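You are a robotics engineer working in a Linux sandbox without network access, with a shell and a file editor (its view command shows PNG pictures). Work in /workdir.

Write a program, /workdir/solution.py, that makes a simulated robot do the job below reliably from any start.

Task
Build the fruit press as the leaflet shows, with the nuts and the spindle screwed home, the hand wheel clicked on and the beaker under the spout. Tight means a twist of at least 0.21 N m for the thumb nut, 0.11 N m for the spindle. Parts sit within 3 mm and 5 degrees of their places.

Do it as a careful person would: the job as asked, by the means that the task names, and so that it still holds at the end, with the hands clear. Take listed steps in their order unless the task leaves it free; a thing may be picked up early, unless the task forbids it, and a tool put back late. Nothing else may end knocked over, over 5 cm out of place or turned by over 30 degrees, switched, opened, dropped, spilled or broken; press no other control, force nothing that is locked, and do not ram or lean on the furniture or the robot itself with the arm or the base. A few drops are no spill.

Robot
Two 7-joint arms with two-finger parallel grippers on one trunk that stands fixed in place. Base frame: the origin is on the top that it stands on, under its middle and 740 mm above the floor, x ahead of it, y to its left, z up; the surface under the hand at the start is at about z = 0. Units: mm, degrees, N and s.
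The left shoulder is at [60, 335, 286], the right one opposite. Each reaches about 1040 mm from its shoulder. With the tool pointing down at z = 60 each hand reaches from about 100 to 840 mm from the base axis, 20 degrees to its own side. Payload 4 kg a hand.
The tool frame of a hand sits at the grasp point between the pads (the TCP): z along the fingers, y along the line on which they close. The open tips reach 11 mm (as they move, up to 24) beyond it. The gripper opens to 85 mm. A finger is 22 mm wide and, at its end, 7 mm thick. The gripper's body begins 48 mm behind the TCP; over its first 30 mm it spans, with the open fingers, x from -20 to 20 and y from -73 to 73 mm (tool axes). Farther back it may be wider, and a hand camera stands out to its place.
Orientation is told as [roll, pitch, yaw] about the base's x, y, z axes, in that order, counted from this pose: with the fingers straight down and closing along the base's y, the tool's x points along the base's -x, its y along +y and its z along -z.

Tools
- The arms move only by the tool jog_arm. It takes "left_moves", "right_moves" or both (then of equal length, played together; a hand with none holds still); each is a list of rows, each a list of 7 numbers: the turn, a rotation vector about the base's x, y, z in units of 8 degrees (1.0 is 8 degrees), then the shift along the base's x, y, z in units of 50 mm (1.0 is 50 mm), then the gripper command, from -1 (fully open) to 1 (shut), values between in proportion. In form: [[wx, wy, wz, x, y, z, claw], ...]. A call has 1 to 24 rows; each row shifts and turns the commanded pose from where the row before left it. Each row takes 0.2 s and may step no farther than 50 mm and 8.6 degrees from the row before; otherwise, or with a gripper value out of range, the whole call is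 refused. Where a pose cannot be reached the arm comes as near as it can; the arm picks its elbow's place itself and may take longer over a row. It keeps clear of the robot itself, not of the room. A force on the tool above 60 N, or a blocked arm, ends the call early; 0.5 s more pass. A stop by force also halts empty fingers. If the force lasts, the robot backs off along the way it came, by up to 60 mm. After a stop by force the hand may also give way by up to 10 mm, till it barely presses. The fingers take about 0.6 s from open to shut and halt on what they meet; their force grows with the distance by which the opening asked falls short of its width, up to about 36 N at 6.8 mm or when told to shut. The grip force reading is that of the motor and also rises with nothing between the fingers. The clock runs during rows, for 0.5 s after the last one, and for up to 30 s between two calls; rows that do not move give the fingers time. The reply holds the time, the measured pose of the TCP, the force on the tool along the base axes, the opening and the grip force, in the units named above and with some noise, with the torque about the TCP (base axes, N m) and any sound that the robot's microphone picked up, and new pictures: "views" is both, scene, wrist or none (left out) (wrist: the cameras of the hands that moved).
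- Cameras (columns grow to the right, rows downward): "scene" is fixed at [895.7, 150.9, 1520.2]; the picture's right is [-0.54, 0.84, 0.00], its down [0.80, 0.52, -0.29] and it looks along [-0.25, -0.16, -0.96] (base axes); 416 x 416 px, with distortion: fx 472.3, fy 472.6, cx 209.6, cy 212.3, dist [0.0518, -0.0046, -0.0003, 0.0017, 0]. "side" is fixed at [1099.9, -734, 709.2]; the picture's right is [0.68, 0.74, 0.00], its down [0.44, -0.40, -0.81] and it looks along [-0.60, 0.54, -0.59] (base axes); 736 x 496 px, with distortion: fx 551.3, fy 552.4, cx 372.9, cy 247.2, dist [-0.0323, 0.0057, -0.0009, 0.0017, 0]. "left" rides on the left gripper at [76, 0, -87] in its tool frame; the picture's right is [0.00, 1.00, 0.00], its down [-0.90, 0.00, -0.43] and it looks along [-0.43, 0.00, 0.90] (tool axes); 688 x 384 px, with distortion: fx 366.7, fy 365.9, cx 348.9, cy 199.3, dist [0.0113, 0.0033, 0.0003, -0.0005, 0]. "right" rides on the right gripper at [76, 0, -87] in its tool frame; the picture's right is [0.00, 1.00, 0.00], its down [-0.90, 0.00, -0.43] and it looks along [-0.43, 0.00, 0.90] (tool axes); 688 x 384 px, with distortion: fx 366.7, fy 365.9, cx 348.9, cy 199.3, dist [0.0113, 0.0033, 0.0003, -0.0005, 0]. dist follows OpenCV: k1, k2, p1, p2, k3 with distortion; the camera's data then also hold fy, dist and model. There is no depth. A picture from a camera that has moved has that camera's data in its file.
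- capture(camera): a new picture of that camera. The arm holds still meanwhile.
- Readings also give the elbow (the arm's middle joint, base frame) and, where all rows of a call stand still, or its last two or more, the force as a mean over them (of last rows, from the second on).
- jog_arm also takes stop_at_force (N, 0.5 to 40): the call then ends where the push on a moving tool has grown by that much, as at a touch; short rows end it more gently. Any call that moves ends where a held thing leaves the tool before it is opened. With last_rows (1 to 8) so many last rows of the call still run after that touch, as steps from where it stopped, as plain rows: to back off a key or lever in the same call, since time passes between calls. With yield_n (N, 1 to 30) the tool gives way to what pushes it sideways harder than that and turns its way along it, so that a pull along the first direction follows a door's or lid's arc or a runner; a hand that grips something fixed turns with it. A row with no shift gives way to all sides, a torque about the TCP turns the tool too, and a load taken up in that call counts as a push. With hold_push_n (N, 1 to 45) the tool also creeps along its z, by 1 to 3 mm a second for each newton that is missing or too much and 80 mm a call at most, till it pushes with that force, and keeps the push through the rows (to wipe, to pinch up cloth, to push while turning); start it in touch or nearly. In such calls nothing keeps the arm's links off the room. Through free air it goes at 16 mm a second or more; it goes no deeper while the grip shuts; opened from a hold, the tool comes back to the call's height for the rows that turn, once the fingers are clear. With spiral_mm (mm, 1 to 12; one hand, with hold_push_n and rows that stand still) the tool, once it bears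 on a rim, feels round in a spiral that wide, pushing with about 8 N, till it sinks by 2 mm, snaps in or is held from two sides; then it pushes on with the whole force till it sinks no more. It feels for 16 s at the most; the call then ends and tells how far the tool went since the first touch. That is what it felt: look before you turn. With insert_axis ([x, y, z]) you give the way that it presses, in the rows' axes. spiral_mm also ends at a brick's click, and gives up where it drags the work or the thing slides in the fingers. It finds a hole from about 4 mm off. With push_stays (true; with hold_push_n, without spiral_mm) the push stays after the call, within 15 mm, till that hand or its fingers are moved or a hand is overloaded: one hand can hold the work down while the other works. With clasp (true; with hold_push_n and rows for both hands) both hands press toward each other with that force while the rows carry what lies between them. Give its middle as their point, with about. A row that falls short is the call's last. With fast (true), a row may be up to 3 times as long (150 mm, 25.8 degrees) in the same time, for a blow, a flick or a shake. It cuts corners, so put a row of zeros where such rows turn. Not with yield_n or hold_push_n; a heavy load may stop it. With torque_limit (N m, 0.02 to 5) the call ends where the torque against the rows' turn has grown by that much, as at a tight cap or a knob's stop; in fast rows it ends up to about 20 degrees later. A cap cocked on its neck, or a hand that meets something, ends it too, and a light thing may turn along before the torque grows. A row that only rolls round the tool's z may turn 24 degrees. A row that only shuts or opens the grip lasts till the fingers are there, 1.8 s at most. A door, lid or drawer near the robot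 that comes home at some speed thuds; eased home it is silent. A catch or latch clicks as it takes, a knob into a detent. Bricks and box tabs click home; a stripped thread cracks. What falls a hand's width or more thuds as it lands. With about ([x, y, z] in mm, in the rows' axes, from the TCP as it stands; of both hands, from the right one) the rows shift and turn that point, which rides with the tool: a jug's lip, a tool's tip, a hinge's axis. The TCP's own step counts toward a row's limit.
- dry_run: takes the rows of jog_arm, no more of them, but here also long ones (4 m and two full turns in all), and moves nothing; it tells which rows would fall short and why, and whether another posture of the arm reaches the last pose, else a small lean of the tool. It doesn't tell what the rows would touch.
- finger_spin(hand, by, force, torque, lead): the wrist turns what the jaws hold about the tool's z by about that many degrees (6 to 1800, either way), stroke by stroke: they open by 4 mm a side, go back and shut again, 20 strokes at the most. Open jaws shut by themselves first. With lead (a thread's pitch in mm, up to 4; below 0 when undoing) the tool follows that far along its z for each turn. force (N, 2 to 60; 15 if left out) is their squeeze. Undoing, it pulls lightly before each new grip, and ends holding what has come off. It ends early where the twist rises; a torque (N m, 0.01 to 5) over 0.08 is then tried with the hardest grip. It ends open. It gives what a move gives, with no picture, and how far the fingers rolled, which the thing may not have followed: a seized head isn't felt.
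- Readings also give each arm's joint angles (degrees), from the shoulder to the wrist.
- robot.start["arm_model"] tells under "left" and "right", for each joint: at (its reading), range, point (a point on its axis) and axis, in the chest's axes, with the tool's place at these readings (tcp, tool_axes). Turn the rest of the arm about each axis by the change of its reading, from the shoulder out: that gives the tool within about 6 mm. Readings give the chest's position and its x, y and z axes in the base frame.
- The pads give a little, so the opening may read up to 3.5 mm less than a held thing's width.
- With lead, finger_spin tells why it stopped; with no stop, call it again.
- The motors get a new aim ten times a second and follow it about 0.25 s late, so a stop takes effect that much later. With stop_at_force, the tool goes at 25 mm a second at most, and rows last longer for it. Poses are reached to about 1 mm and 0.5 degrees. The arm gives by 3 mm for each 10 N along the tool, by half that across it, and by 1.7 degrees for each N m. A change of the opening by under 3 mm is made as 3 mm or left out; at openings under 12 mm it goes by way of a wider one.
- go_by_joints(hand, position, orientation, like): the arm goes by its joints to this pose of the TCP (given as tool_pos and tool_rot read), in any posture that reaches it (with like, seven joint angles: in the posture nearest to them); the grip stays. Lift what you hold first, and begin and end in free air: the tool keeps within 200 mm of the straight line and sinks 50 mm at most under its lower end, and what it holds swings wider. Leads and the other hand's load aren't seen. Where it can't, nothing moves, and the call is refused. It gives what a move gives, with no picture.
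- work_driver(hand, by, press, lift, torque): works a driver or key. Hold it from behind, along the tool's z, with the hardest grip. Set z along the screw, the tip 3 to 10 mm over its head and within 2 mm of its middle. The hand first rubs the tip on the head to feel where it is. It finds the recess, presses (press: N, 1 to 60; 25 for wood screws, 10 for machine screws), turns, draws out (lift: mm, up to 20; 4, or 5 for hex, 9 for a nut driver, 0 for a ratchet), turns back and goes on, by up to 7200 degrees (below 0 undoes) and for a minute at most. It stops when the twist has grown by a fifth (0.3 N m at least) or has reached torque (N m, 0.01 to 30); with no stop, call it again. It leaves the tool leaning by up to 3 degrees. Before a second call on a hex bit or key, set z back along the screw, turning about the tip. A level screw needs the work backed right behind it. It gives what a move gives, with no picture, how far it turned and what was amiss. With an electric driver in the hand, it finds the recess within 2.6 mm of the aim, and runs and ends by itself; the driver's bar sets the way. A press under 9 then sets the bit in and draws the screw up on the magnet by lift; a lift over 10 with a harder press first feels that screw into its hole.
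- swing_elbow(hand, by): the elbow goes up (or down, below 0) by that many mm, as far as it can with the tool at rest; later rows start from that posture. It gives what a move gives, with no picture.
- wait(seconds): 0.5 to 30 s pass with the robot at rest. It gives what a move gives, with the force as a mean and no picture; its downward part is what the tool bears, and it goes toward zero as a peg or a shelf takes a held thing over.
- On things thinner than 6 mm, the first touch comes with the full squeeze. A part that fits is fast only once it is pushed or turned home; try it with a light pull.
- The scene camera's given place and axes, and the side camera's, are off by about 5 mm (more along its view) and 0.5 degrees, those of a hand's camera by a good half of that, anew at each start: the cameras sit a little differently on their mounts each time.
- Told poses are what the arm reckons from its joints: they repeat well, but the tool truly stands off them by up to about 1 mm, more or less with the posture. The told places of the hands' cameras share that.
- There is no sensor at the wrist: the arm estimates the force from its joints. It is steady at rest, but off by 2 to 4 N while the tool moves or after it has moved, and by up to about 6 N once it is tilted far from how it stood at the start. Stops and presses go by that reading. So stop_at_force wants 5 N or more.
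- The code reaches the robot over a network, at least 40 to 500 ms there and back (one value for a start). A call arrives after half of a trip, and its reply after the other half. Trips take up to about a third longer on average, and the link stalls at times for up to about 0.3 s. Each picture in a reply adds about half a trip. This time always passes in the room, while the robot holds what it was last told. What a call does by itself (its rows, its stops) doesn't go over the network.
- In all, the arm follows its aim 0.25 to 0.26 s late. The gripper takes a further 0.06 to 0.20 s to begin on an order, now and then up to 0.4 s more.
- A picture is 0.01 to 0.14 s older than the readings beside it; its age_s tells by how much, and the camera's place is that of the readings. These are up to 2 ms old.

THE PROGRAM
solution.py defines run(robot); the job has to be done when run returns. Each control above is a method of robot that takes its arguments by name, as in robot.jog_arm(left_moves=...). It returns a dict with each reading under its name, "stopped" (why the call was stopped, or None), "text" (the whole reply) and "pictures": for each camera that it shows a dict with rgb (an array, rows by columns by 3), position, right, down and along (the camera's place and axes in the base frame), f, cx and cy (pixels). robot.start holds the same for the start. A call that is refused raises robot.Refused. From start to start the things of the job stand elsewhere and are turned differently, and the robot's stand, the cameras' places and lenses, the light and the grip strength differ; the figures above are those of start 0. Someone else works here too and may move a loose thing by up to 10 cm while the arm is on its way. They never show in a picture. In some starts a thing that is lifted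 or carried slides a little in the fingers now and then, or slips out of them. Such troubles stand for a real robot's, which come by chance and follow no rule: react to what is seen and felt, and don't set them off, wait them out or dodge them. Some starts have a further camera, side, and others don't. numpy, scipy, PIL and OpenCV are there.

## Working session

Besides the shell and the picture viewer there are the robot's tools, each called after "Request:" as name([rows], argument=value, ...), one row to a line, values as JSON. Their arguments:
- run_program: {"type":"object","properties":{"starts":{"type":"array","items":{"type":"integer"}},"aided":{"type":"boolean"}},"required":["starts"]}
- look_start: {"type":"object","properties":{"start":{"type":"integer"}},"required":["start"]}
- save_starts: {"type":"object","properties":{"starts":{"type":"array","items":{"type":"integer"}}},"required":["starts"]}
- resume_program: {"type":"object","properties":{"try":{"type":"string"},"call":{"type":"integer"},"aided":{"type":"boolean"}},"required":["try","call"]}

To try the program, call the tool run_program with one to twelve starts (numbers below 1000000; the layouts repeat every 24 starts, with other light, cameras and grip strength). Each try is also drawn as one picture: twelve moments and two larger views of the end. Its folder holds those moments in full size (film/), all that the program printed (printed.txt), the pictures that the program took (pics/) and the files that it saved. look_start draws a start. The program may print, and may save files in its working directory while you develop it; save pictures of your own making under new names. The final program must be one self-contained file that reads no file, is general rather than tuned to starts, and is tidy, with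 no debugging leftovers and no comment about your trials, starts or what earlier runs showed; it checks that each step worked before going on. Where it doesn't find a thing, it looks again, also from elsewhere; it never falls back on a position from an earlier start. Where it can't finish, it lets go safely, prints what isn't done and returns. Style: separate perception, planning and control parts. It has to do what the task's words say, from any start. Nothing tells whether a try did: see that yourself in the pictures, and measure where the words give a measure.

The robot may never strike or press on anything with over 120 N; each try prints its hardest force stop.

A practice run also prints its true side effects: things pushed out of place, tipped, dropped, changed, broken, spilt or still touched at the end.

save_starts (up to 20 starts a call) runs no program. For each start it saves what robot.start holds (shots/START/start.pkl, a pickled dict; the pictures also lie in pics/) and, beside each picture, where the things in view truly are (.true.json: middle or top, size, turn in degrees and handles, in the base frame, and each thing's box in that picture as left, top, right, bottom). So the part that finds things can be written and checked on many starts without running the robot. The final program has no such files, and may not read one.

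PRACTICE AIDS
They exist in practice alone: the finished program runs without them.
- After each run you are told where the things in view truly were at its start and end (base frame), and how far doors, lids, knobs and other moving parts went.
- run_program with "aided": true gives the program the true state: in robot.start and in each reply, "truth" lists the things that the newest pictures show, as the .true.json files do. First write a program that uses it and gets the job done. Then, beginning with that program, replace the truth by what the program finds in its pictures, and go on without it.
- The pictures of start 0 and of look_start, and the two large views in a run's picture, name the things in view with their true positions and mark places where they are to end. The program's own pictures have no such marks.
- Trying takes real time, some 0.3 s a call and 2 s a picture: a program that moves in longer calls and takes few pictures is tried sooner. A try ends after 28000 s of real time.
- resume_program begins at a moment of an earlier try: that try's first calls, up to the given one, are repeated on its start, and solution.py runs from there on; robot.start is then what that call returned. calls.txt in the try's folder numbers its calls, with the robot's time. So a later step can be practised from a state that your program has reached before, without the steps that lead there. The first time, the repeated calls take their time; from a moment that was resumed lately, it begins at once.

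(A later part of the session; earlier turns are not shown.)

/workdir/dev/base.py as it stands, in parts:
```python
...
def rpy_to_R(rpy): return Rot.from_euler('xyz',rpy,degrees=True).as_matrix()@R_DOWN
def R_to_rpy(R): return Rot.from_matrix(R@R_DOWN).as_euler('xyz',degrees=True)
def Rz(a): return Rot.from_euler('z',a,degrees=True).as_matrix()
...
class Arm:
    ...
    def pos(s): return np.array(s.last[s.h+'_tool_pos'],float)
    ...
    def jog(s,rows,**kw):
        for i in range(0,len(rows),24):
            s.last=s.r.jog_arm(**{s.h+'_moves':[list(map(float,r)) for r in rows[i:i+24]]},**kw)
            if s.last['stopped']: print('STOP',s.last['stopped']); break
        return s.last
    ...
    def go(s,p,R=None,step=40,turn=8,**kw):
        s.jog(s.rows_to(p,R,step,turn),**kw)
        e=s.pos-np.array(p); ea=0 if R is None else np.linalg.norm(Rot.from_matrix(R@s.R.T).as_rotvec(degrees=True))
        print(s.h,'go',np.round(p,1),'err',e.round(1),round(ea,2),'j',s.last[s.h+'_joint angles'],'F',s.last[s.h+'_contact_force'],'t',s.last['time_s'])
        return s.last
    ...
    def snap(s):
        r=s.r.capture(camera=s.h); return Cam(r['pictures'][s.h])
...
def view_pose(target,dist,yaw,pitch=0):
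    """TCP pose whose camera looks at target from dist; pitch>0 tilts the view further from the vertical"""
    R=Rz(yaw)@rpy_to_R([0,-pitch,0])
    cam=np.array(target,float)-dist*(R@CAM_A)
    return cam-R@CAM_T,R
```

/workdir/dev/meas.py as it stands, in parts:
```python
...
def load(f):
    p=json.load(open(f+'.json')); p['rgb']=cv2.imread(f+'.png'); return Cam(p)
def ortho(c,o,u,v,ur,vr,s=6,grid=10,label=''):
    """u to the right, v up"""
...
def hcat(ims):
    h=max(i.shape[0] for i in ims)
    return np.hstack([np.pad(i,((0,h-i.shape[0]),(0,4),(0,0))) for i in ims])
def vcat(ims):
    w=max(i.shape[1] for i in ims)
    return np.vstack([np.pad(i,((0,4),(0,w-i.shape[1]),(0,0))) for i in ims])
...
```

View /workdir/tmp/a.png

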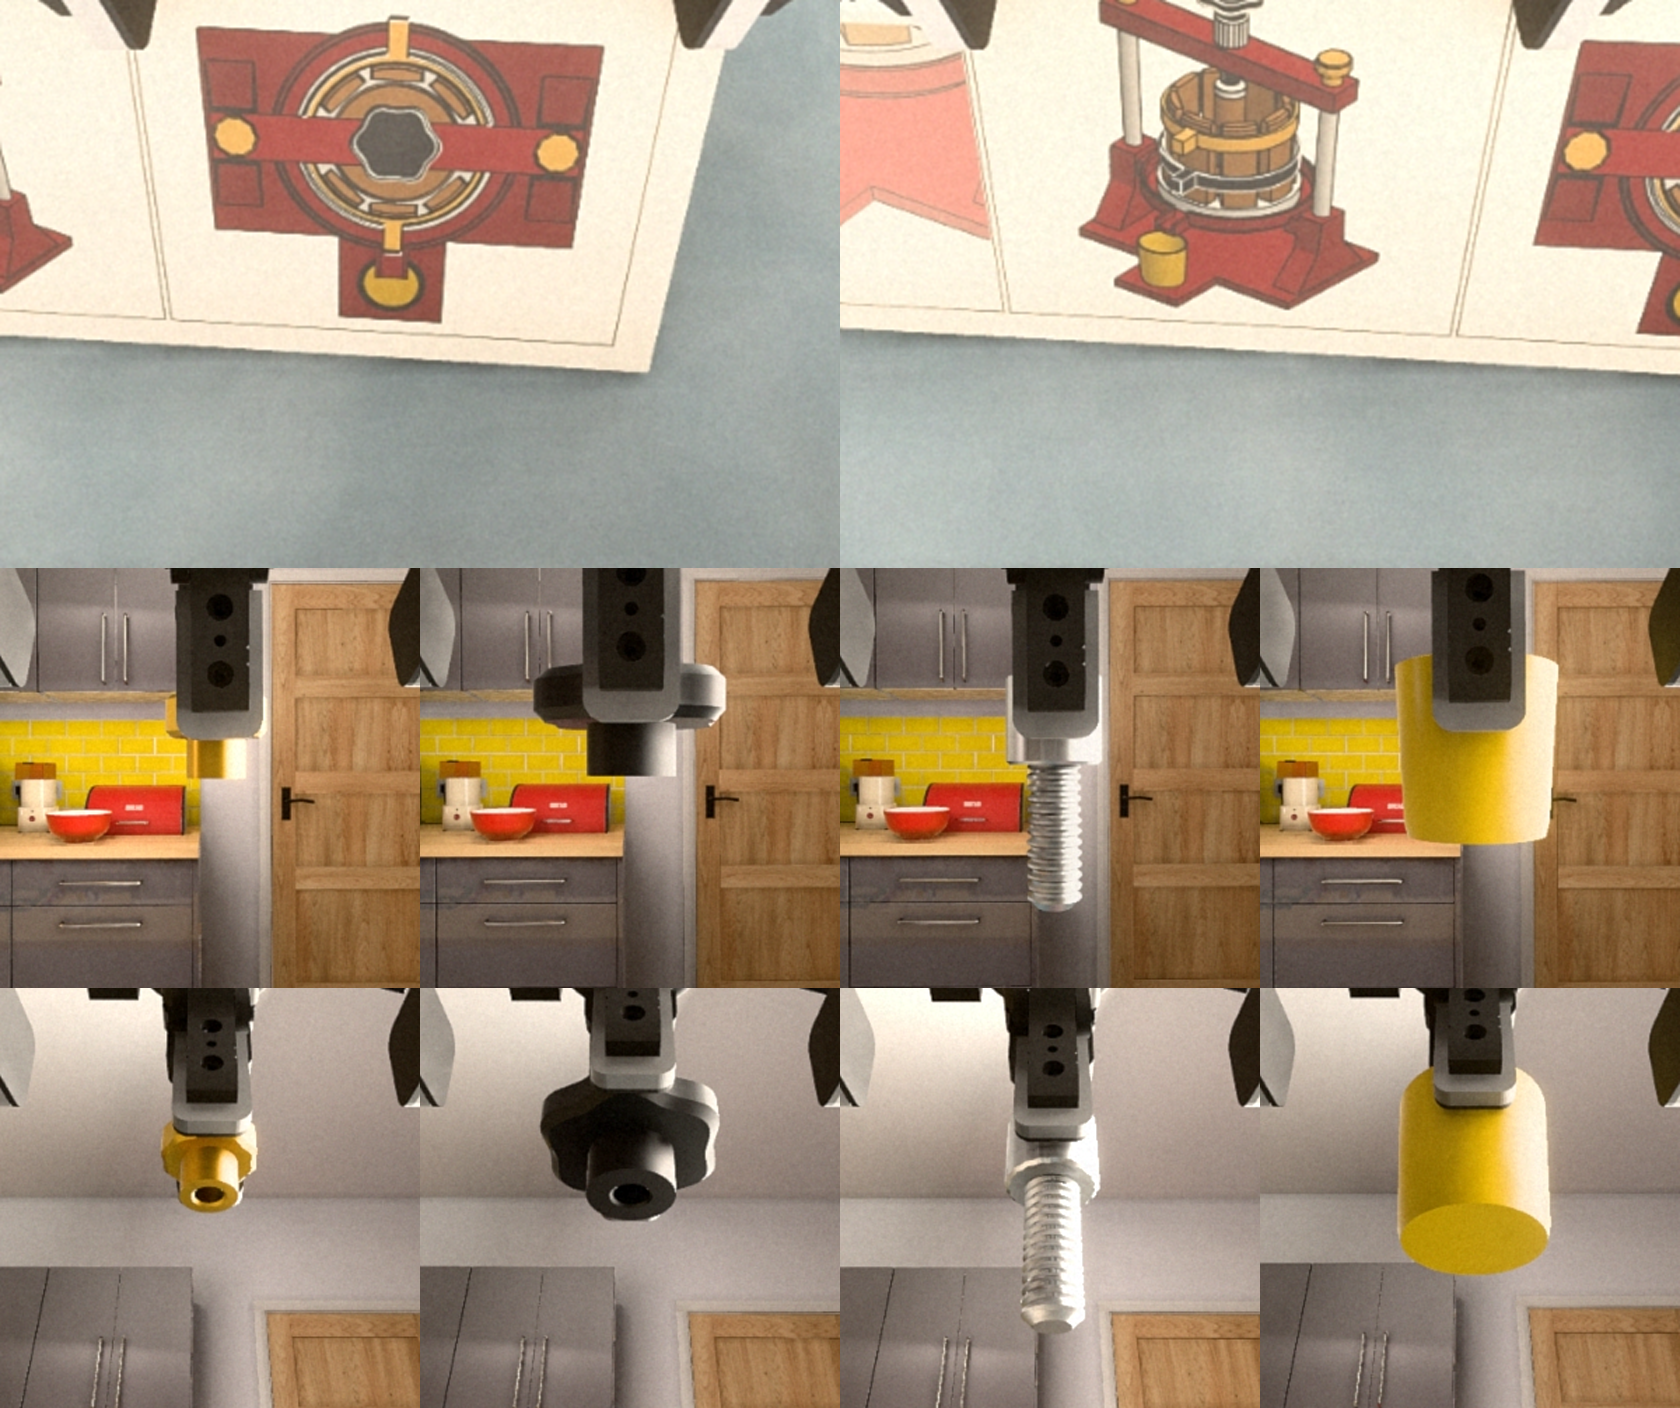

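View /workdir/tmp/b.png

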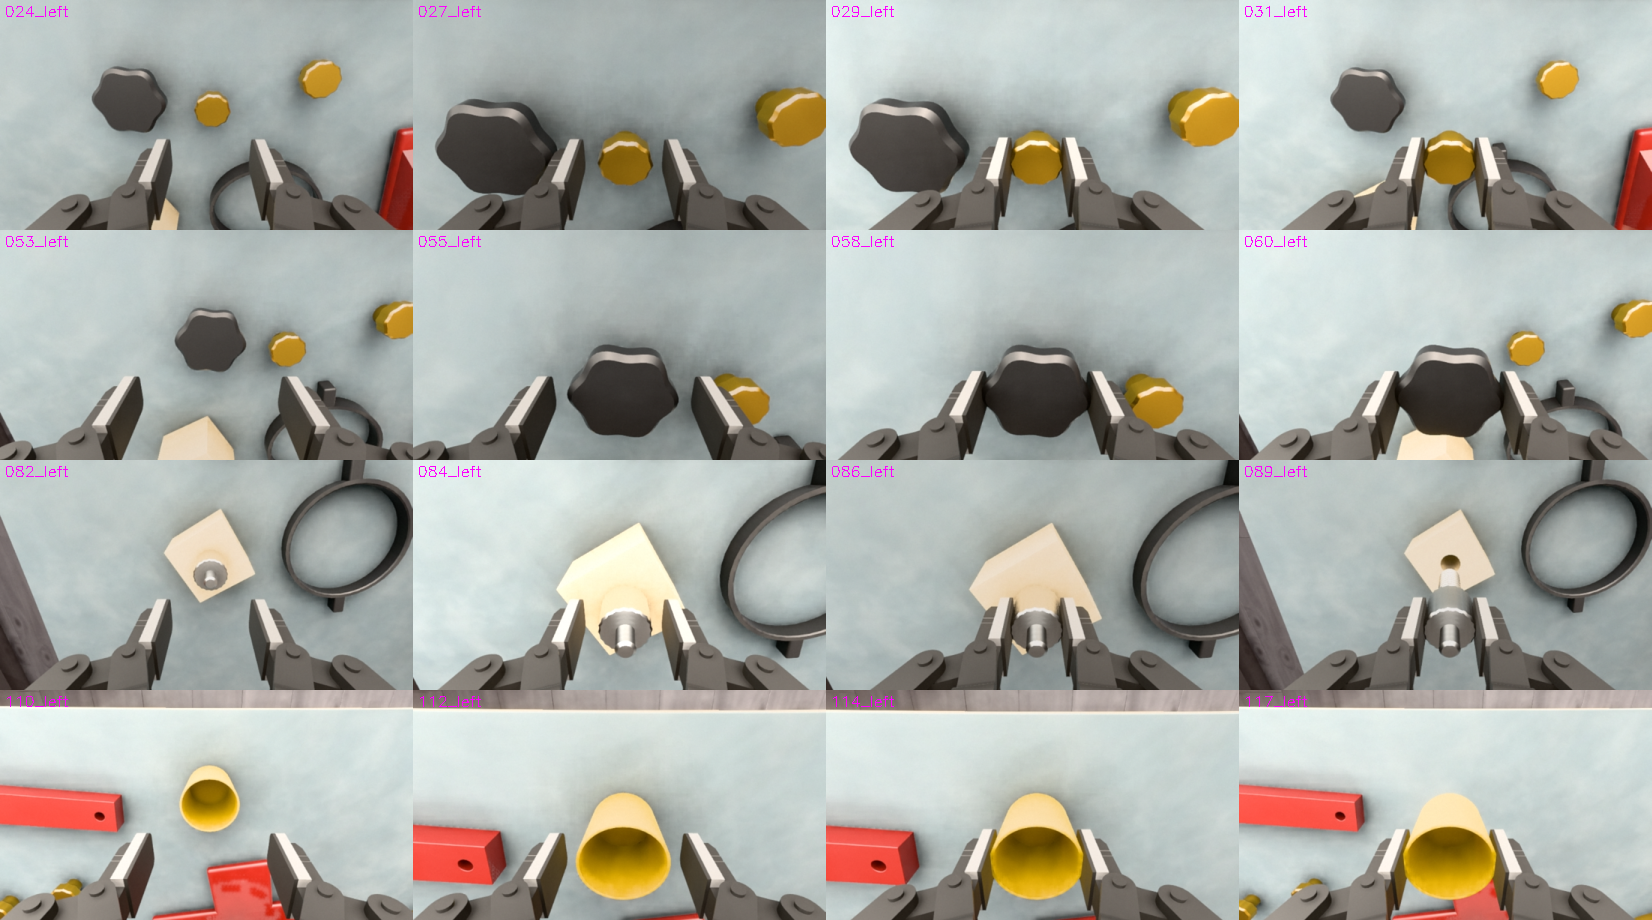

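```bash
cd /workdir; cat > tools_d.py <<'E'
import sys; sys.path.insert(0,'dev')
from meas import *
P='runs/005_start21/pics/'
ims=[ortho(load(P+n),[420,150,450],[1,0,0],[0,0,1],(-r,r),(-85,15),6) for n,r in (('038_right',22),('067_right',35),('095_right',22),('122_right',30))]
im=cv2.resize(np.rot90(cv2.imread(P+'009_right.png'),2)[100:384,134:554],None,fx=2,fy=2,interpolation=cv2.INTER_CUBIC)
src=np.array([[196.5,27],[604,45],[572.5,248],[215,229],[339,316.5],[441.5,322]],np.float32)
dst=np.array([[-120,-70],[120,-70],[120,70],[-120,70],[-36,137],[36,137]],np.float32)
H,_=cv2.findHomography(src,dst); print(cv2.perspectiveTransform(src[None],H))
S=np.array([[4,0,520],[0,4,360],[0,0,1.]])
w=cv2.warpPerspective(im,S@H,(1040,940),flags=cv2.INTER_CUBIC)
for a in range(-80,141,10):
    cv2.line(w,(380,360+4*a),(660,360+4*a),(255,0,0),1); cv2.putText(w,str(a),(665,364+4*a),0,.4,(255,0,0),1)
cv2.imwrite('tmp/a.png',hcat([w[:,200:1040],vcat([hcat(ims[:2]),hcat(ims[2:])[100:]])]))
E
python3 tools_d.py
```

```text
[[[-120.08  -69.94]
  [ 120.1   -70.01]
  [ 119.77   69.99]
  [-119.84   69.86]
  [ -36.31  137.16]
  [  36.36  136.95]]]
```

View /workdir/tmp/a.png

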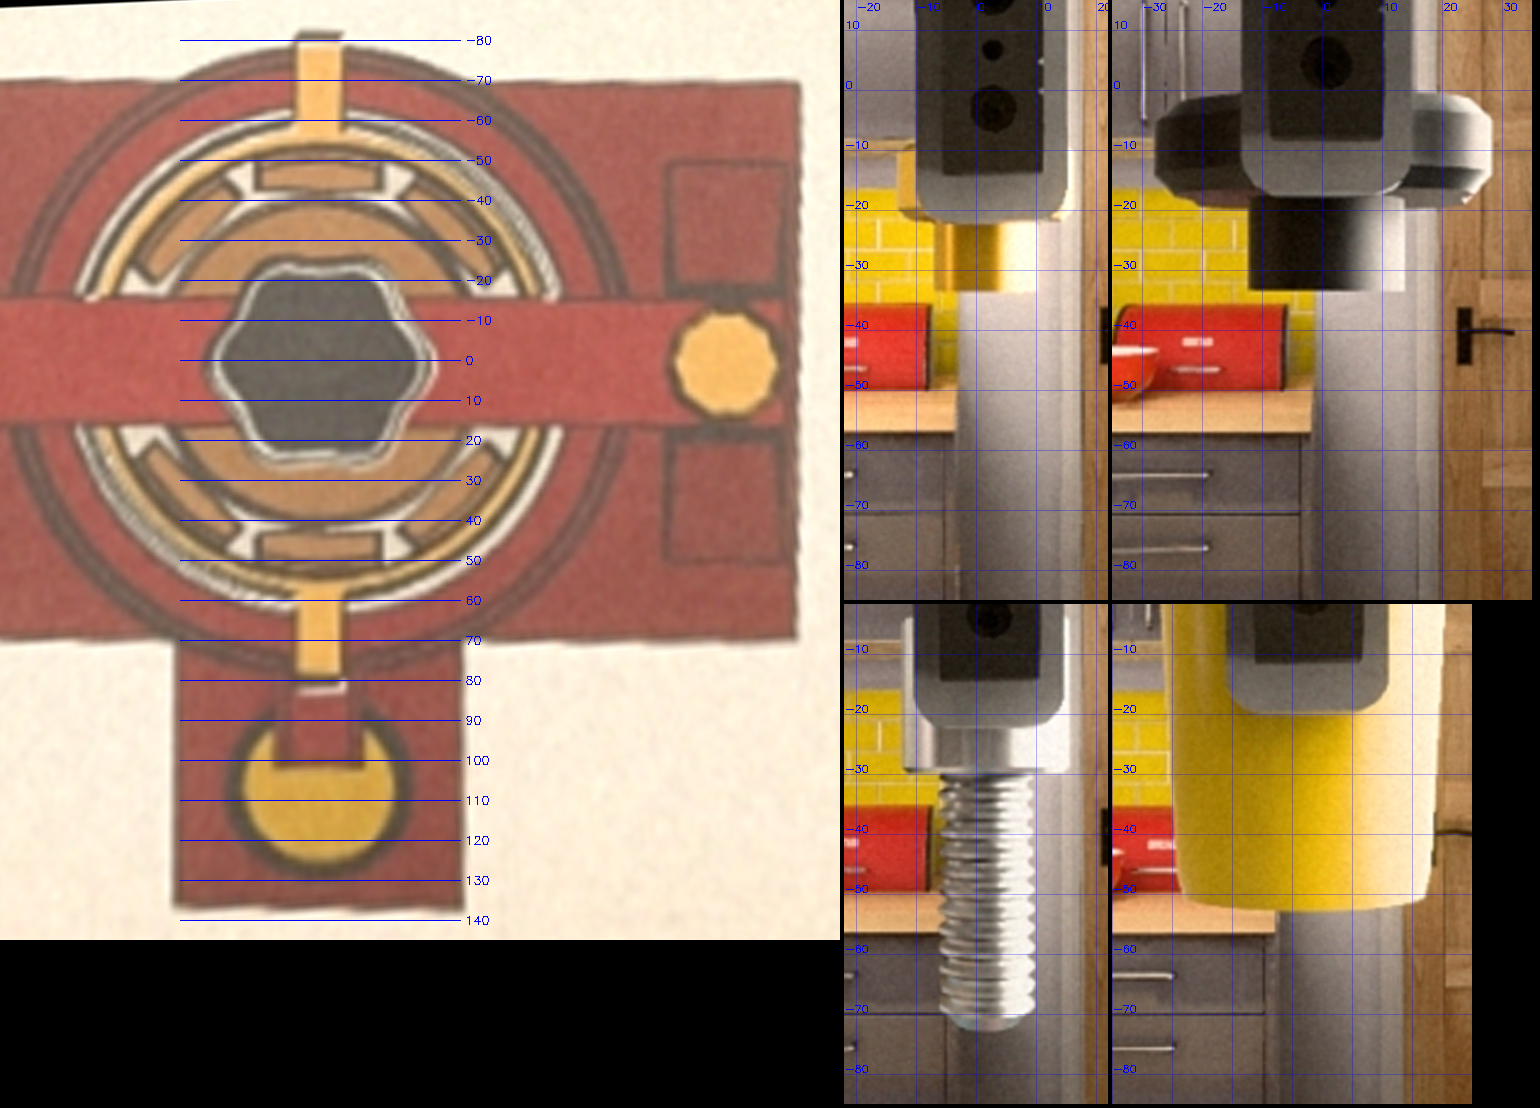

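```bash
cd /workdir; cat > tools_d.py <<'E'
import sys; sys.path.insert(0,'dev')
from meas import *
P='runs/004_start21/pics/'; Q='runs/003_start21/pics/'
def uv(a): u=np.array([np.cos(np.radians(a)),np.sin(np.radians(a)),0]); return u,np.cross([0,0,1],u)
c=np.array([673.2,-74.4,18])
a=ortho(load(P+'013_right'),c,*uv(87),(-125,0),(-60,60),6)
b=ortho(load(P+'015_right'),c,*uv(87),(-125,125),(-60,60),3.6)
d=ortho(load(Q+'032_right'),c,*uv(87),(-125,125),(-60,60),3.6)
e=cv2.resize(cv2.imread(P+'070_left.png')[150:384,500:688],None,fx=3,fy=3,interpolation=cv2.INTER_CUBIC)
f=cv2.resize(cv2.imread(P+'100_left.png')[200:300,320:440],None,fx=3,fy=3,interpolation=cv2.INTER_CUBIC)
cv2.imwrite('tmp/a.png',vcat([hcat([a,e,f]),hcat([b,d])]))
E
python3 tools_d.py
```

```text
(no output)
```

View /workdir/tmp/a.png

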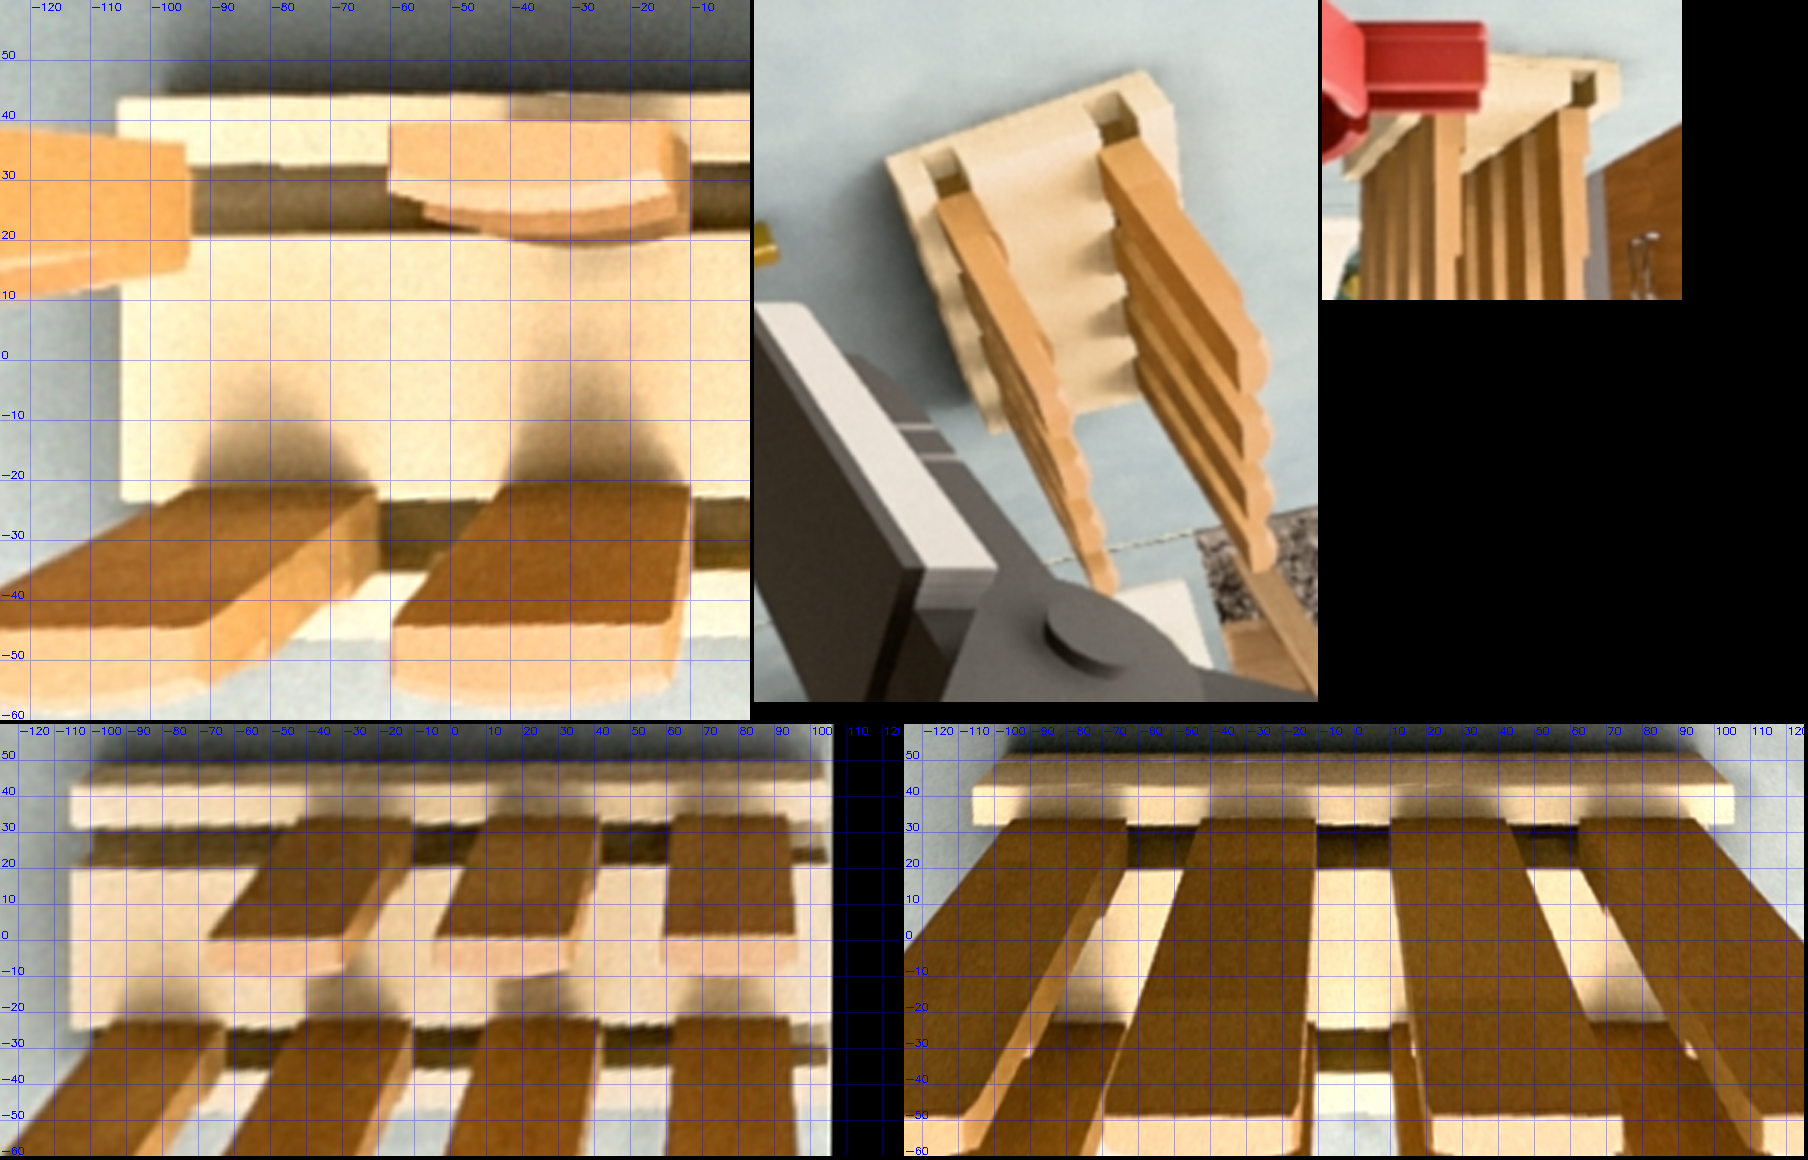

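```bash
cd /workdir; cat > dev/ex4.py <<'E'
def run(robot):
    L=Arm(robot,'left');Rr=Arm(robot,'right')
    t=[t for t in robot.start['truth'] if t['name']=='fruit press base'][0]
    a=t['yaw']-90; u=Rz(a)[:,0]; v=Rz(a)[:,1]; c=np.array([*t['centre'][:2],0])-28.5*u
    def turn_to(A,p,R,yaw):
        sh=np.array([60,335 if A.h=='left' else -335])
        j7=A.last[A.h+'_joint angles'][6]; psi=180-j7 if A.h=='left' else 180+j7
        y0=R_to_rpy(A.R)[2]; az=np.degrees(np.arctan2(*(A.pos[:2]-sh)[::-1])); y0+=360*round((psi+az-y0)/360)
        p0=A.pos
        A.go([(p0[0]+p[0])/2,(p0[1]+p[1])/2,420],rpy_to_R([0,0,(y0+yaw)/2]),step=48,turn=8.4); A.go(p,R,step=48,turn=8.4)
    for A,s in ((L,1),(Rr,-1)):
        A.go(A.pos*[1,1,0]+[0,0,400])
        tgt=c-20*u+s*300*v
        p,R=view_pose(tgt,560,a+180,-25.5); turn_to(A,p,R,a+180); A.snap()
    robot.capture(camera='scene')
    if robot.start['left_tool_pos'][0] in (374.3,412.8):
        tg=np.array([520,420,200.]); R=rpy_to_R([0,0,180]); L.go(tg,R)
        for i in range(6):
            L.jog([[0]*6+[-1]]*(1+i%2)); print('zero',(L.pos-tg).round(1),L.last['left_tool_rot'], L.last['time_s'])
        r=robot.wait(seconds=1); print('wait',np.round(r['left_tool_pos']-tg,1),r['left_tool_rot'])
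        for i in range(6):
            L.go(tg,R); r=robot.capture(camera='left') if i<2 else robot.wait(seconds=.5); print('  then',np.round(r['left_tool_pos']-tg,1),r['left_tool_rot'])
        for i in range(5):
            L.jog([[0,0,0,0.01,0,0,-1]]); print('half mm',(L.pos-tg).round(1),L.last['left_tool_rot'])
        for i in range(4):
            L.jog([[0,0,0,0,0,-.1*(-1)**i,-1]]*4); print('20 mm',(L.pos-tg).round(1),L.last['left_tool_rot'])
        print(robot.dry_run(left_moves=[[0,0,0,8,0,0,-1]]))
        print(robot.dry_run(left_moves=[[0,0,0,1,0,0,-1]]))
E
cat dev/base.py dev/ex4.py > solution.py
```

```text
(no output)
```

Request:
run_program(starts=[1,2,4,21], aided=true)

```text
start 1: the program crashed; ended at 24 s after 19 calls; force stops 0; side effects: fp base is still touched; picture: runs/006_start1/film.png
truly, at the start (base frame, mm): fruit press base middle [552.0, 243.0, 123.0], turned 94.0 degrees; stave middle [741.0, -93.0, 57.0], turned -81.0 degrees; stave middle [733.0, -42.0, 57.0], turned -81.0 degrees; stave middle [724.0, 10.0, 57.0], turned -81.0 degrees; stave middle [716.0, 61.0, 57.0], turned -81.0 degrees; stave middle [686.0, -102.0, 57.0], turned -81.0 degrees; stave middle [678.0, -51.0, 57.0], turned -81.0 degrees; stave middle [669.0, 0.0, 57.0], turned -81.0 degrees; stave middle [661.0, 52.0, 57.0], turned -81.0 degrees; black hoop middle [419.0, 460.0, 8.0], turned 85.0 degrees; brass hoop middle [510.0, 30.0, 8.0], turned 88.0 degrees; plunger middle [508.0, -103.0, 51.0], turned 64.0 degrees; cross beam middle [710.0, 575.0, 10.0], turned 90.0 degrees; juice beaker middle [739.0, 316.0, 24.0], turned 56.0 degrees; thumb nut middle [599.0, 479.0, 12.0], turned 98.0 degrees; thumb nut middle [645.0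, 422.0, 12.0], turned 81.0 degrees
truly, at the end (base frame, mm): fruit press base middle [552.0, 243.0, 123.0], turned 94.0 degrees; stave middle [741.0, -93.0, 57.0], turned -81.0 degrees; stave middle [733.0, -42.0, 57.0], turned -81.0 degrees; stave middle [724.0, 10.0, 57.0], turned -81.0 degrees; stave middle [716.0, 61.0, 57.0], turned -81.0 degrees; stave middle [686.0, -102.0, 57.0], turned -81.0 degrees; stave middle [678.0, -51.0, 57.0], turned -81.0 degrees; stave middle [669.0, 0.0, 57.0], turned -81.0 degrees; stave middle [661.0, 52.0, 57.0], turned -81.0 degrees; black hoop middle [419.0, 460.0, 8.0], turned 85.0 degrees; brass hoop middle [510.0, 30.0, 8.0], turned 88.0 degrees; plunger middle [508.0, -103.0, 51.0], turned 64.0 degrees; cross beam middle [710.0, 575.0, 10.0], turned 90.0 degrees; juice beaker middle [739.0, 316.0, 24.0], turned 56.0 degrees; thumb nut middle [599.0, 479.0, 12.0], turned 98.0 degrees; thumb nut middle [645.0, 422.0, 12.0], turned 81.0 degrees
left go [412.8 475.2 400. ] err [0.1 0.1 0. ] 0 j [-6.4, 9.1, 19.9, 79.9, -3.1, 91.5, -154.0] F [-1.2, 0.1, -2.9] t 0.8
left go [432.4 506.  420. ] err [ 0.2 -0.  -0.6] 0.24 j [-17.3, 13.6, 11.2, 70.2, -2.4, 96.5, -64.0] F [0.1, -0.1, -1.8] t 3.6
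left go [452.  536.7 448.8] err [0.3 0.2 0. ] 0.22 j [-28.3, 1.4, 9.8, 84.7, -15.0, 72.8, 35.9] F [-2.1, 0.5, -2.2] t 6.5
right go [ 498.8 -335.3  400. ] err [-0.1 -0.2  0. ] 0 j [-26.6, 21.7, -41.5, 67.8, 14.2, 95.2, 168.6] F [0.4, 0.2, 0.3] t 8.0
right go [ 496.3 -198.6  420. ] err [0.8 0.2 0.3] 0.28 j [2.2, 22.4, -25.0, 59.7, 9.4, 99.9, 68.2] F [-1.4, -0.6, 1.1] t 10.8
right go [493.8 -61.8 448.8] err [-0.8 -0.9  0.3] 0.41 j [39.7, 11.4, -1.4, 73.1, 16.1, 75.2, -38.6] F [-0.2, -2.0, 0.4] t 13.7
left go [520. 420. 200.] err [ 0.3 -0.1  0.2] 0.37 j [-9.4, 27.4, 2.5, 91.0, -1.1, 62.0, 12.0] F [-2.2, 1.2, -3.1] t 16.2
zero [ 0.3 -0.1  0. ] [0.0, -0.2, -179.7] 17.0
zero [ 0.2 -0.1  0.1] [0.0, -0.2, -179.8] 18.0
zero [0.2 0.  0.1] [0.0, -0.2, -179.8] 18.8
zero [ 0.2 -0.1  0.1] [0.0, -0.2, -179.8] 19.8
zero [0.2 0.  0.1] [0.0, -0.2, -179.8] 20.6
zero [0.2 0.  0.1] [0.0, -0.2, -179.8] 21.7
wait [0.2 0.  0.1] [0.0, -0.2, -179.8]
left go [520. 420. 200.] err [0.2 0.  0.1] 0.28 j [-9.5, 27.3, 2.5, 91.2, -1.2, 61.7, 12.1] F [-1.8, 0.2, -2.6] t 24.1
Traceback (most recent call last):
  File "solution.py", line 87, in run
    L.go(tg,R); r=robot.capture(camera='left') if i<2 else robot.wait(seconds=.5); print('  then',np.round(r['left_tool_pos']-tg,1),r['left_tool_rot'])
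                                                                                                           ~^^^^^^^^^^^^^^^^^
KeyError: 'left_tool_pos'

start 2: the program ran to its end; ended at 13 s after 9 calls; force stops 0; side effects: none; picture: runs/006_start2/film.png
truly, at the start (base frame, mm): fruit press base middle [521.0, 249.0, 123.0], turned 103.0 degrees; stave middle [731.0, -137.0, 57.0], turned -100.0 degrees; stave middle [740.0, -86.0, 57.0], turned -100.0 degrees; stave middle [749.0, -34.0, 57.0], turned -100.0 degrees; stave middle [758.0, 17.0, 57.0], turned -100.0 degrees; stave middle [676.0, -127.0, 57.0], turned -100.0 degrees; stave middle [685.0, -76.0, 57.0], turned -100.0 degrees; stave middle [693.0, -25.0, 57.0], turned -100.0 degrees; stave middle [702.0, 26.0, 57.0], turned -100.0 degrees; black hoop middle [476.0, 478.0, 8.0], turned 89.0 degrees; brass hoop middle [525.0, 14.0, 8.0], turned 90.0 degrees; plunger middle [538.0, -151.0, 51.0], turned 106.0 degrees; cross beam middle [732.0, 587.0, 10.0], turned 94.0 degrees; juice beaker middle [707.0, 245.0, 24.0], turned 61.0 degrees; thumb nut middle [699.0, 408.0, 12.0], turned 110.0 degrees; thumb nut middle [670.0, 512.0, 12.0], turned 80.0 degrees
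truly, at the end (base frame, mm): fruit press base middle [521.0, 249.0, 123.0], turned 103.0 degrees; stave middle [731.0, -137.0, 57.0], turned -100.0 degrees; stave middle [740.0, -86.0, 57.0], turned -100.0 degrees; stave middle [749.0, -34.0, 57.0], turned -100.0 degrees; stave middle [758.0, 17.0, 57.0], turned -100.0 degrees; stave middle [676.0, -127.0, 57.0], turned -100.0 degrees; stave middle [685.0, -76.0, 57.0], turned -100.0 degrees; stave middle [693.0, -25.0, 57.0], turned -100.0 degrees; stave middle [702.0, 26.0, 57.0], turned -100.0 degrees; black hoop middle [476.0, 478.0, 8.0], turned 89.0 degrees; brass hoop middle [525.0, 14.0, 8.0], turned 90.0 degrees; plunger middle [538.0, -151.0, 51.0], turned 106.0 degrees; cross beam middle [732.0, 587.0, 10.0], turned 94.0 degrees; juice beaker middle [707.0, 245.0, 24.0], turned 61.0 degrees; thumb nut middle [699.0, 408.0, 12.0], turned 110.0 degrees; thumb nut middle [670.0, 512.0, 12.0], turned 80.0 degrees
left go [395.1 487.1 400. ] err [ 0.3 -0.1  0.5] 0 j [4.4, 7.8, 35.6, 82.1, -4.6, 91.4, -149.4] F [-1.0, -0.3, -0.1] t 0.8
left go [385.8 505.2 420. ] err [-1.2 -0.4 -1.4] 0.15 j [-5.0, 7.6, 28.1, 78.5, -3.5, 94.8, -64.0] F [-0.5, -0.3, -0.6] t 3.4
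left go [376.3 523.5 448.8] err [ 0.   0.4 -0.3] 0.38 j [0.6, -12.0, 31.8, 94.9, -1.8, 71.2, 19.6] F [-1.2, -0.9, -1.4] t 6.2
right go [375.7   8.4 400. ] err [-0.1 -0.1  0. ] 0 j [46.0, 20.9, -1.4, 63.5, 0.6, 95.6, 132.8] F [1.1, -1.4, -2.5] t 7.4
right go [443.4 -26.4 420. ] err [ 1.  -0.6 -0.2] 0.47 j [46.2, 25.9, 16.1, 52.6, -7.2, 102.6, 63.0] F [1.7, -1.1, 1.5] t 10.0
right go [511.2 -61.1 448.8] err [-0.3  0.4 -0.1] 0.5 j [60.7, 12.5, 32.2, 73.4, 1.3, 71.4, -17.5] F [1.8, -0.3, -0.8] t 12.8

start 4: the program ran to its end; ended at 15 s after 9 calls; force stops 0; side effects: none; picture: runs/006_start4/film.png
truly, at the start (base frame, mm): fruit press base middle [566.0, 271.0, 123.0], turned 89.0 degrees; stave middle [735.0, -122.0, 57.0], turned -83.0 degrees; stave middle [729.0, -71.0, 57.0], turned -83.0 degrees; stave middle [722.0, -19.0, 57.0], turned -83.0 degrees; stave middle [715.0, 32.0, 57.0], turned -83.0 degrees; stave middle [680.0, -130.0, 57.0], turned -83.0 degrees; stave middle [673.0, -78.0, 57.0], turned -83.0 degrees; stave middle [666.0, -27.0, 57.0], turned -83.0 degrees; stave middle [660.0, 25.0, 57.0], turned -83.0 degrees; black hoop middle [508.0, 490.0, 8.0], turned 91.0 degrees; brass hoop middle [471.0, 9.0, 8.0], turned 90.0 degrees; plunger middle [446.0, -135.0, 51.0], turned 64.0 degrees; cross beam middle [724.0, 581.0, 10.0], turned 92.0 degrees; juice beaker middle [741.0, 321.0, 24.0], turned 64.0 degrees; thumb nut middle [736.0, 422.0, 12.0], turned 112.0 degrees; thumb nut middle [647.0, 467.0, 12.0], turned 77.0 degrees
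truly, at the end (base frame, mm): fruit press base middle [566.0, 271.0, 123.0], turned 89.0 degrees; stave middle [735.0, -122.0, 57.0], turned -83.0 degrees; stave middle [729.0, -71.0, 57.0], turned -83.0 degrees; stave middle [722.0, -19.0, 57.0], turned -83.0 degrees; stave middle [715.0, 32.0, 57.0], turned -83.0 degrees; stave middle [680.0, -130.0, 57.0], turned -83.0 degrees; stave middle [673.0, -78.0, 57.0], turned -83.0 degrees; stave middle [666.0, -27.0, 57.0], turned -83.0 degrees; stave middle [660.0, 25.0, 57.0], turned -83.0 degrees; black hoop middle [508.0, 490.0, 8.0], turned 91.0 degrees; brass hoop middle [471.0, 9.0, 8.0], turned 90.0 degrees; plunger middle [446.0, -135.0, 51.0], turned 64.0 degrees; cross beam middle [724.0, 581.0, 10.0], turned 92.0 degrees; juice beaker middle [741.0, 321.0, 24.0], turned 64.0 degrees; thumb nut middle [736.0, 422.0, 12.0], turned 112.0 degrees; thumb nut middle [647.0, 467.0, 12.0], turned 77.0 degrees
left go [434.5 452.6 400. ] err [-0.3 -0.4  0.6] 0 j [17.1, 12.6, 46.6, 78.4, -9.1, 92.7, -151.8] F [0.7, 0.7, 0.9] t 1.3
left go [463.1 512.3 420. ] err [ 0.3  0.8 -0.1] 0.5 j [-4.9, 19.2, 31.2, 64.4, -9.7, 99.0, -56.0] F [0.0, 0.3, 0.5] t 4.1
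left go [492.  572.3 448.8] err [ 0.3 -0.9  0. ] 0.18 j [-23.2, 10.0, 20.6, 75.5, -21.6, 77.1, 45.5] F [-0.2, 0.7, 0.9] t 7.2
right go [372.9  49.9 400. ] err [-0.2 -0.5  0.7] 0 j [49.7, 25.3, -1.2, 56.6, 0.5, 97.9, 129.3] F [-0.3, 2.5, -0.7] t 8.8
right go [427.1  10.9 420. ] err [-0.4  0.4  0.1] 0.1 j [52.0, 27.8, 19.6, 49.8, -9.4, 103.7, 52.7] F [1.3, 1.8, -1.5] t 11.7
right go [481.5 -27.6 448.8] err [0.3 0.5 0.3] 0.3 j [73.3, 16.0, 39.3, 70.0, 5.3, 76.8, -38.4] F [0.1, 2.5, -1.8] t 14.7

start 21: the program crashed; ended at 26 s after 19 calls; force stops 0; side effects: none; picture: runs/006_start21/film.png
truly, at the start (base frame, mm): fruit press base middle [532.0, 257.0, 123.0], turned 100.0 degrees; stave middle [697.0, -153.0, 57.0], turned -93.0 degrees; stave middle [700.0, -102.0, 57.0], turned -93.0 degrees; stave middle [703.0, -50.0, 57.0], turned -93.0 degrees; stave middle [705.0, 2.0, 57.0], turned -93.0 degrees; stave middle [641.0, -151.0, 57.0], turned -93.0 degrees; stave middle [644.0, -99.0, 57.0], turned -93.0 degrees; stave middle [647.0, -47.0, 57.0], turned -93.0 degrees; stave middle [649.0, 5.0, 57.0], turned -93.0 degrees; black hoop middle [453.0, 497.0, 8.0], turned 98.0 degrees; brass hoop middle [504.0, 26.0, 8.0], turned 84.0 degrees; plunger middle [404.0, -104.0, 51.0], turned 98.0 degrees; cross beam middle [716.0, 513.0, 10.0], turned 85.0 degrees; juice beaker middle [731.0, 307.0, 24.0], turned 91.0 degrees; thumb nut middle [603.0, 472.0, 12.0], turned 95.0 degrees; thumb nut middle [577.0, 556.0, 12.0], turned 87.0 degrees
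truly, at the end (base frame, mm): fruit press base middle [532.0, 257.0, 123.0], turned 100.0 degrees; stave middle [697.0, -153.0, 57.0], turned -93.0 degrees; stave middle [700.0, -102.0, 57.0], turned -93.0 degrees; stave middle [703.0, -50.0, 57.0], turned -93.0 degrees; stave middle [705.0, 2.0, 57.0], turned -93.0 degrees; stave middle [641.0, -151.0, 57.0], turned -93.0 degrees; stave middle [644.0, -99.0, 57.0], turned -93.0 degrees; stave middle [647.0, -47.0, 57.0], turned -93.0 degrees; stave middle [649.0, 5.0, 57.0], turned -93.0 degrees; black hoop middle [453.0, 497.0, 8.0], turned 98.0 degrees; brass hoop middle [504.0, 26.0, 8.0], turned 84.0 degrees; plunger middle [404.0, -104.0, 51.0], turned 98.0 degrees; cross beam middle [716.0, 513.0, 10.0], turned 85.0 degrees; juice beaker middle [731.0, 307.0, 24.0], turned 91.0 degrees; thumb nut middle [603.0, 472.0, 12.0], turned 95.0 degrees; thumb nut middle [577.0, 556.0, 12.0], turned 87.0 degrees
left go [374.3 454.1 400. ] err [-0.2  0.1  0.9] 0 j [2.8, 2.6, 26.3, 86.8, -1.1, 90.7, -156.4] F [-0.5, 0.3, -0.4] t 1.0
left go [388.  496.4 420. ] err [ 0.8  0.1 -1. ] 0.21 j [-7.1, 7.5, 24.1, 78.4, -3.2, 94.8, -64.2] F [-1.2, -0.2, 1.4] t 3.9
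left go [401.8 538.7 448.8] err [ 0.1 -1.7 -0.4] 0.44 j [-7.6, -6.6, 29.2, 91.7, -8.6, 70.9, 28.5] F [1.2, -1.9, 1.4] t 6.7
right go [ 499.1 -335.2  400. ] err [-0.3 -0.5  0.6] 0 j [-32.4, 24.7, -53.6, 67.4, 19.8, 96.7, 163.9] F [-0.6, 0.8, -1.2] t 8.3
right go [ 502.4 -194.   420. ] err [-0.   0.2 -0.5] 0.4 j [-1.4, 24.8, -33.7, 58.0, 13.5, 101.0, 67.8] F [-0.8, -0.5, -0.8] t 11.2
right go [506.  -52.2 448.8] err [-0.7  1.1  1. ] 0.59 j [24.0, 14.0, -21.3, 70.8, 20.1, 75.1, -35.8] F [-0.2, -1.0, -0.4] t 14.0
left go [520. 420. 200.] err [ 0.3  1.8 -0.3] 0.22 j [2.3, 27.8, 20.6, 91.9, -10.8, 62.1, 21.1] F [-0.7, 0.1, 0.0] t 17.3
zero [ 0.2  0.9 -0.5] [0.0, 0.1, -179.9] 18.9
zero [ 0.2  1.  -0.4] [0.0, 0.1, -179.9] 19.9
zero [ 0.1  1.  -0.4] [0.0, 0.1, -179.9] 20.8
zero [ 0.1  1.  -0.4] [0.0, 0.1, -179.9] 21.8
zero [ 0.1  1.  -0.4] [0.0, 0.1, -179.9] 22.6
zero [ 0.1  0.9 -0.4] [0.0, 0.1, -179.9] 23.6
wait [ 0.1  1.  -0.4] [0.0, 0.1, -179.9]
left go [520. 420. 200.] err [ 0.1 -0.1 -0.1] 0.33 j [2.6, 28.0, 20.7, 91.6, -10.6, 62.7, 20.6] F [-0.8, -0.4, -1.0] t 26.1
Traceback (most recent call last):
  File "solution.py", line 87, in run
    L.go(tg,R); r=robot.capture(camera='left') if i<2 else robot.wait(seconds=.5); print('  then',np.round(r['left_tool_pos']-tg,1),r['left_tool_rot'])
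                                                                                                           ~^^^^^^^^^^^^^^^^^
KeyError: 'left_tool_pos'
```

```bash
cd /workdir; ls runs; cat runs/*_start1/printed.txt | cut -c1-900
```

```text
003_start21
004_start21
005_start21
006_start1
006_start2
006_start21
006_start4
left go [412.8 475.2 400. ] err [0.1 0.1 0. ] 0 j [-6.4, 9.1, 19.9, 79.9, -3.1, 91.5, -154.0] F [-1.2, 0.1, -2.9] t 0.8
left go [432.4 506.  420. ] err [ 0.2 -0.  -0.6] 0.24 j [-17.3, 13.6, 11.2, 70.2, -2.4, 96.5, -64.0] F [0.1, -0.1, -1.8] t 3.6
left go [452.  536.7 448.8] err [0.3 0.2 0. ] 0.22 j [-28.3, 1.4, 9.8, 84.7, -15.0, 72.8, 35.9] F [-2.1, 0.5, -2.2] t 6.5
right go [ 498.8 -335.3  400. ] err [-0.1 -0.2  0. ] 0 j [-26.6, 21.7, -41.5, 67.8, 14.2, 95.2, 168.6] F [0.4, 0.2, 0.3] t 8.0
right go [ 496.3 -198.6  420. ] err [0.8 0.2 0.3] 0.28 j [2.2, 22.4, -25.0, 59.7, 9.4, 99.9, 68.2] F [-1.4, -0.6, 1.1] t 10.8
right go [493.8 -61.8 448.8] err [-0.8 -0.9  0.3] 0.41 j [39.7, 11.4, -1.4, 73.1, 16.1, 75.2, -38.6] F [-0.2, -2.0, 0.4] t 13.7
left go [520. 420. 200.] err [ 0.3 -0.1  0.2] 0.37 j [-9.4, 27.4, 2.5, 91.0, -1.1, 62.0, 12.0] F [-2.2, 1.2, -3.1] t 16.2
zero [ 0.3 -0.1  0. ] [0.0, -0.2, -179.7] 17.0
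zero [ 0.2 -0.1  0.1] [0.0, -0.2, -179.8] 18.0
zero [0.2 0.  0.1] [0.0, -0.2, -179.8] 18.8
zero [ 0.2 -0.1  0.1] [0.0, -0.2, -179.8] 19.8
zero [0.2 0.  0.1] [0.0, -0.2, -179.8] 20.6
zero [0.2 0.  0.1] [0.0, -0.2, -179.8] 21.7
wait [0.2 0.  0.1] [0.0, -0.2, -179.8]
left go [520. 420. 200.] err [0.2 0.  0.1] 0.28 j [-9.5, 27.3, 2.5, 91.2, -1.2, 61.7, 12.1] F [-1.8, 0.2, -2.6] t 24.1
Traceback (most recent call last):
  File "solution.py", line 87, in run
    L.go(tg,R); r=robot.capture(camera='left') if i<2 else robot.wait(seconds=.5); print('  then',np.round(r['left_tool_pos']-tg,1),r['left_tool_rot'])
                                                                                                           ~^^^^^^^^^^^^^^^^^
KeyError: 'left_tool_pos'
```

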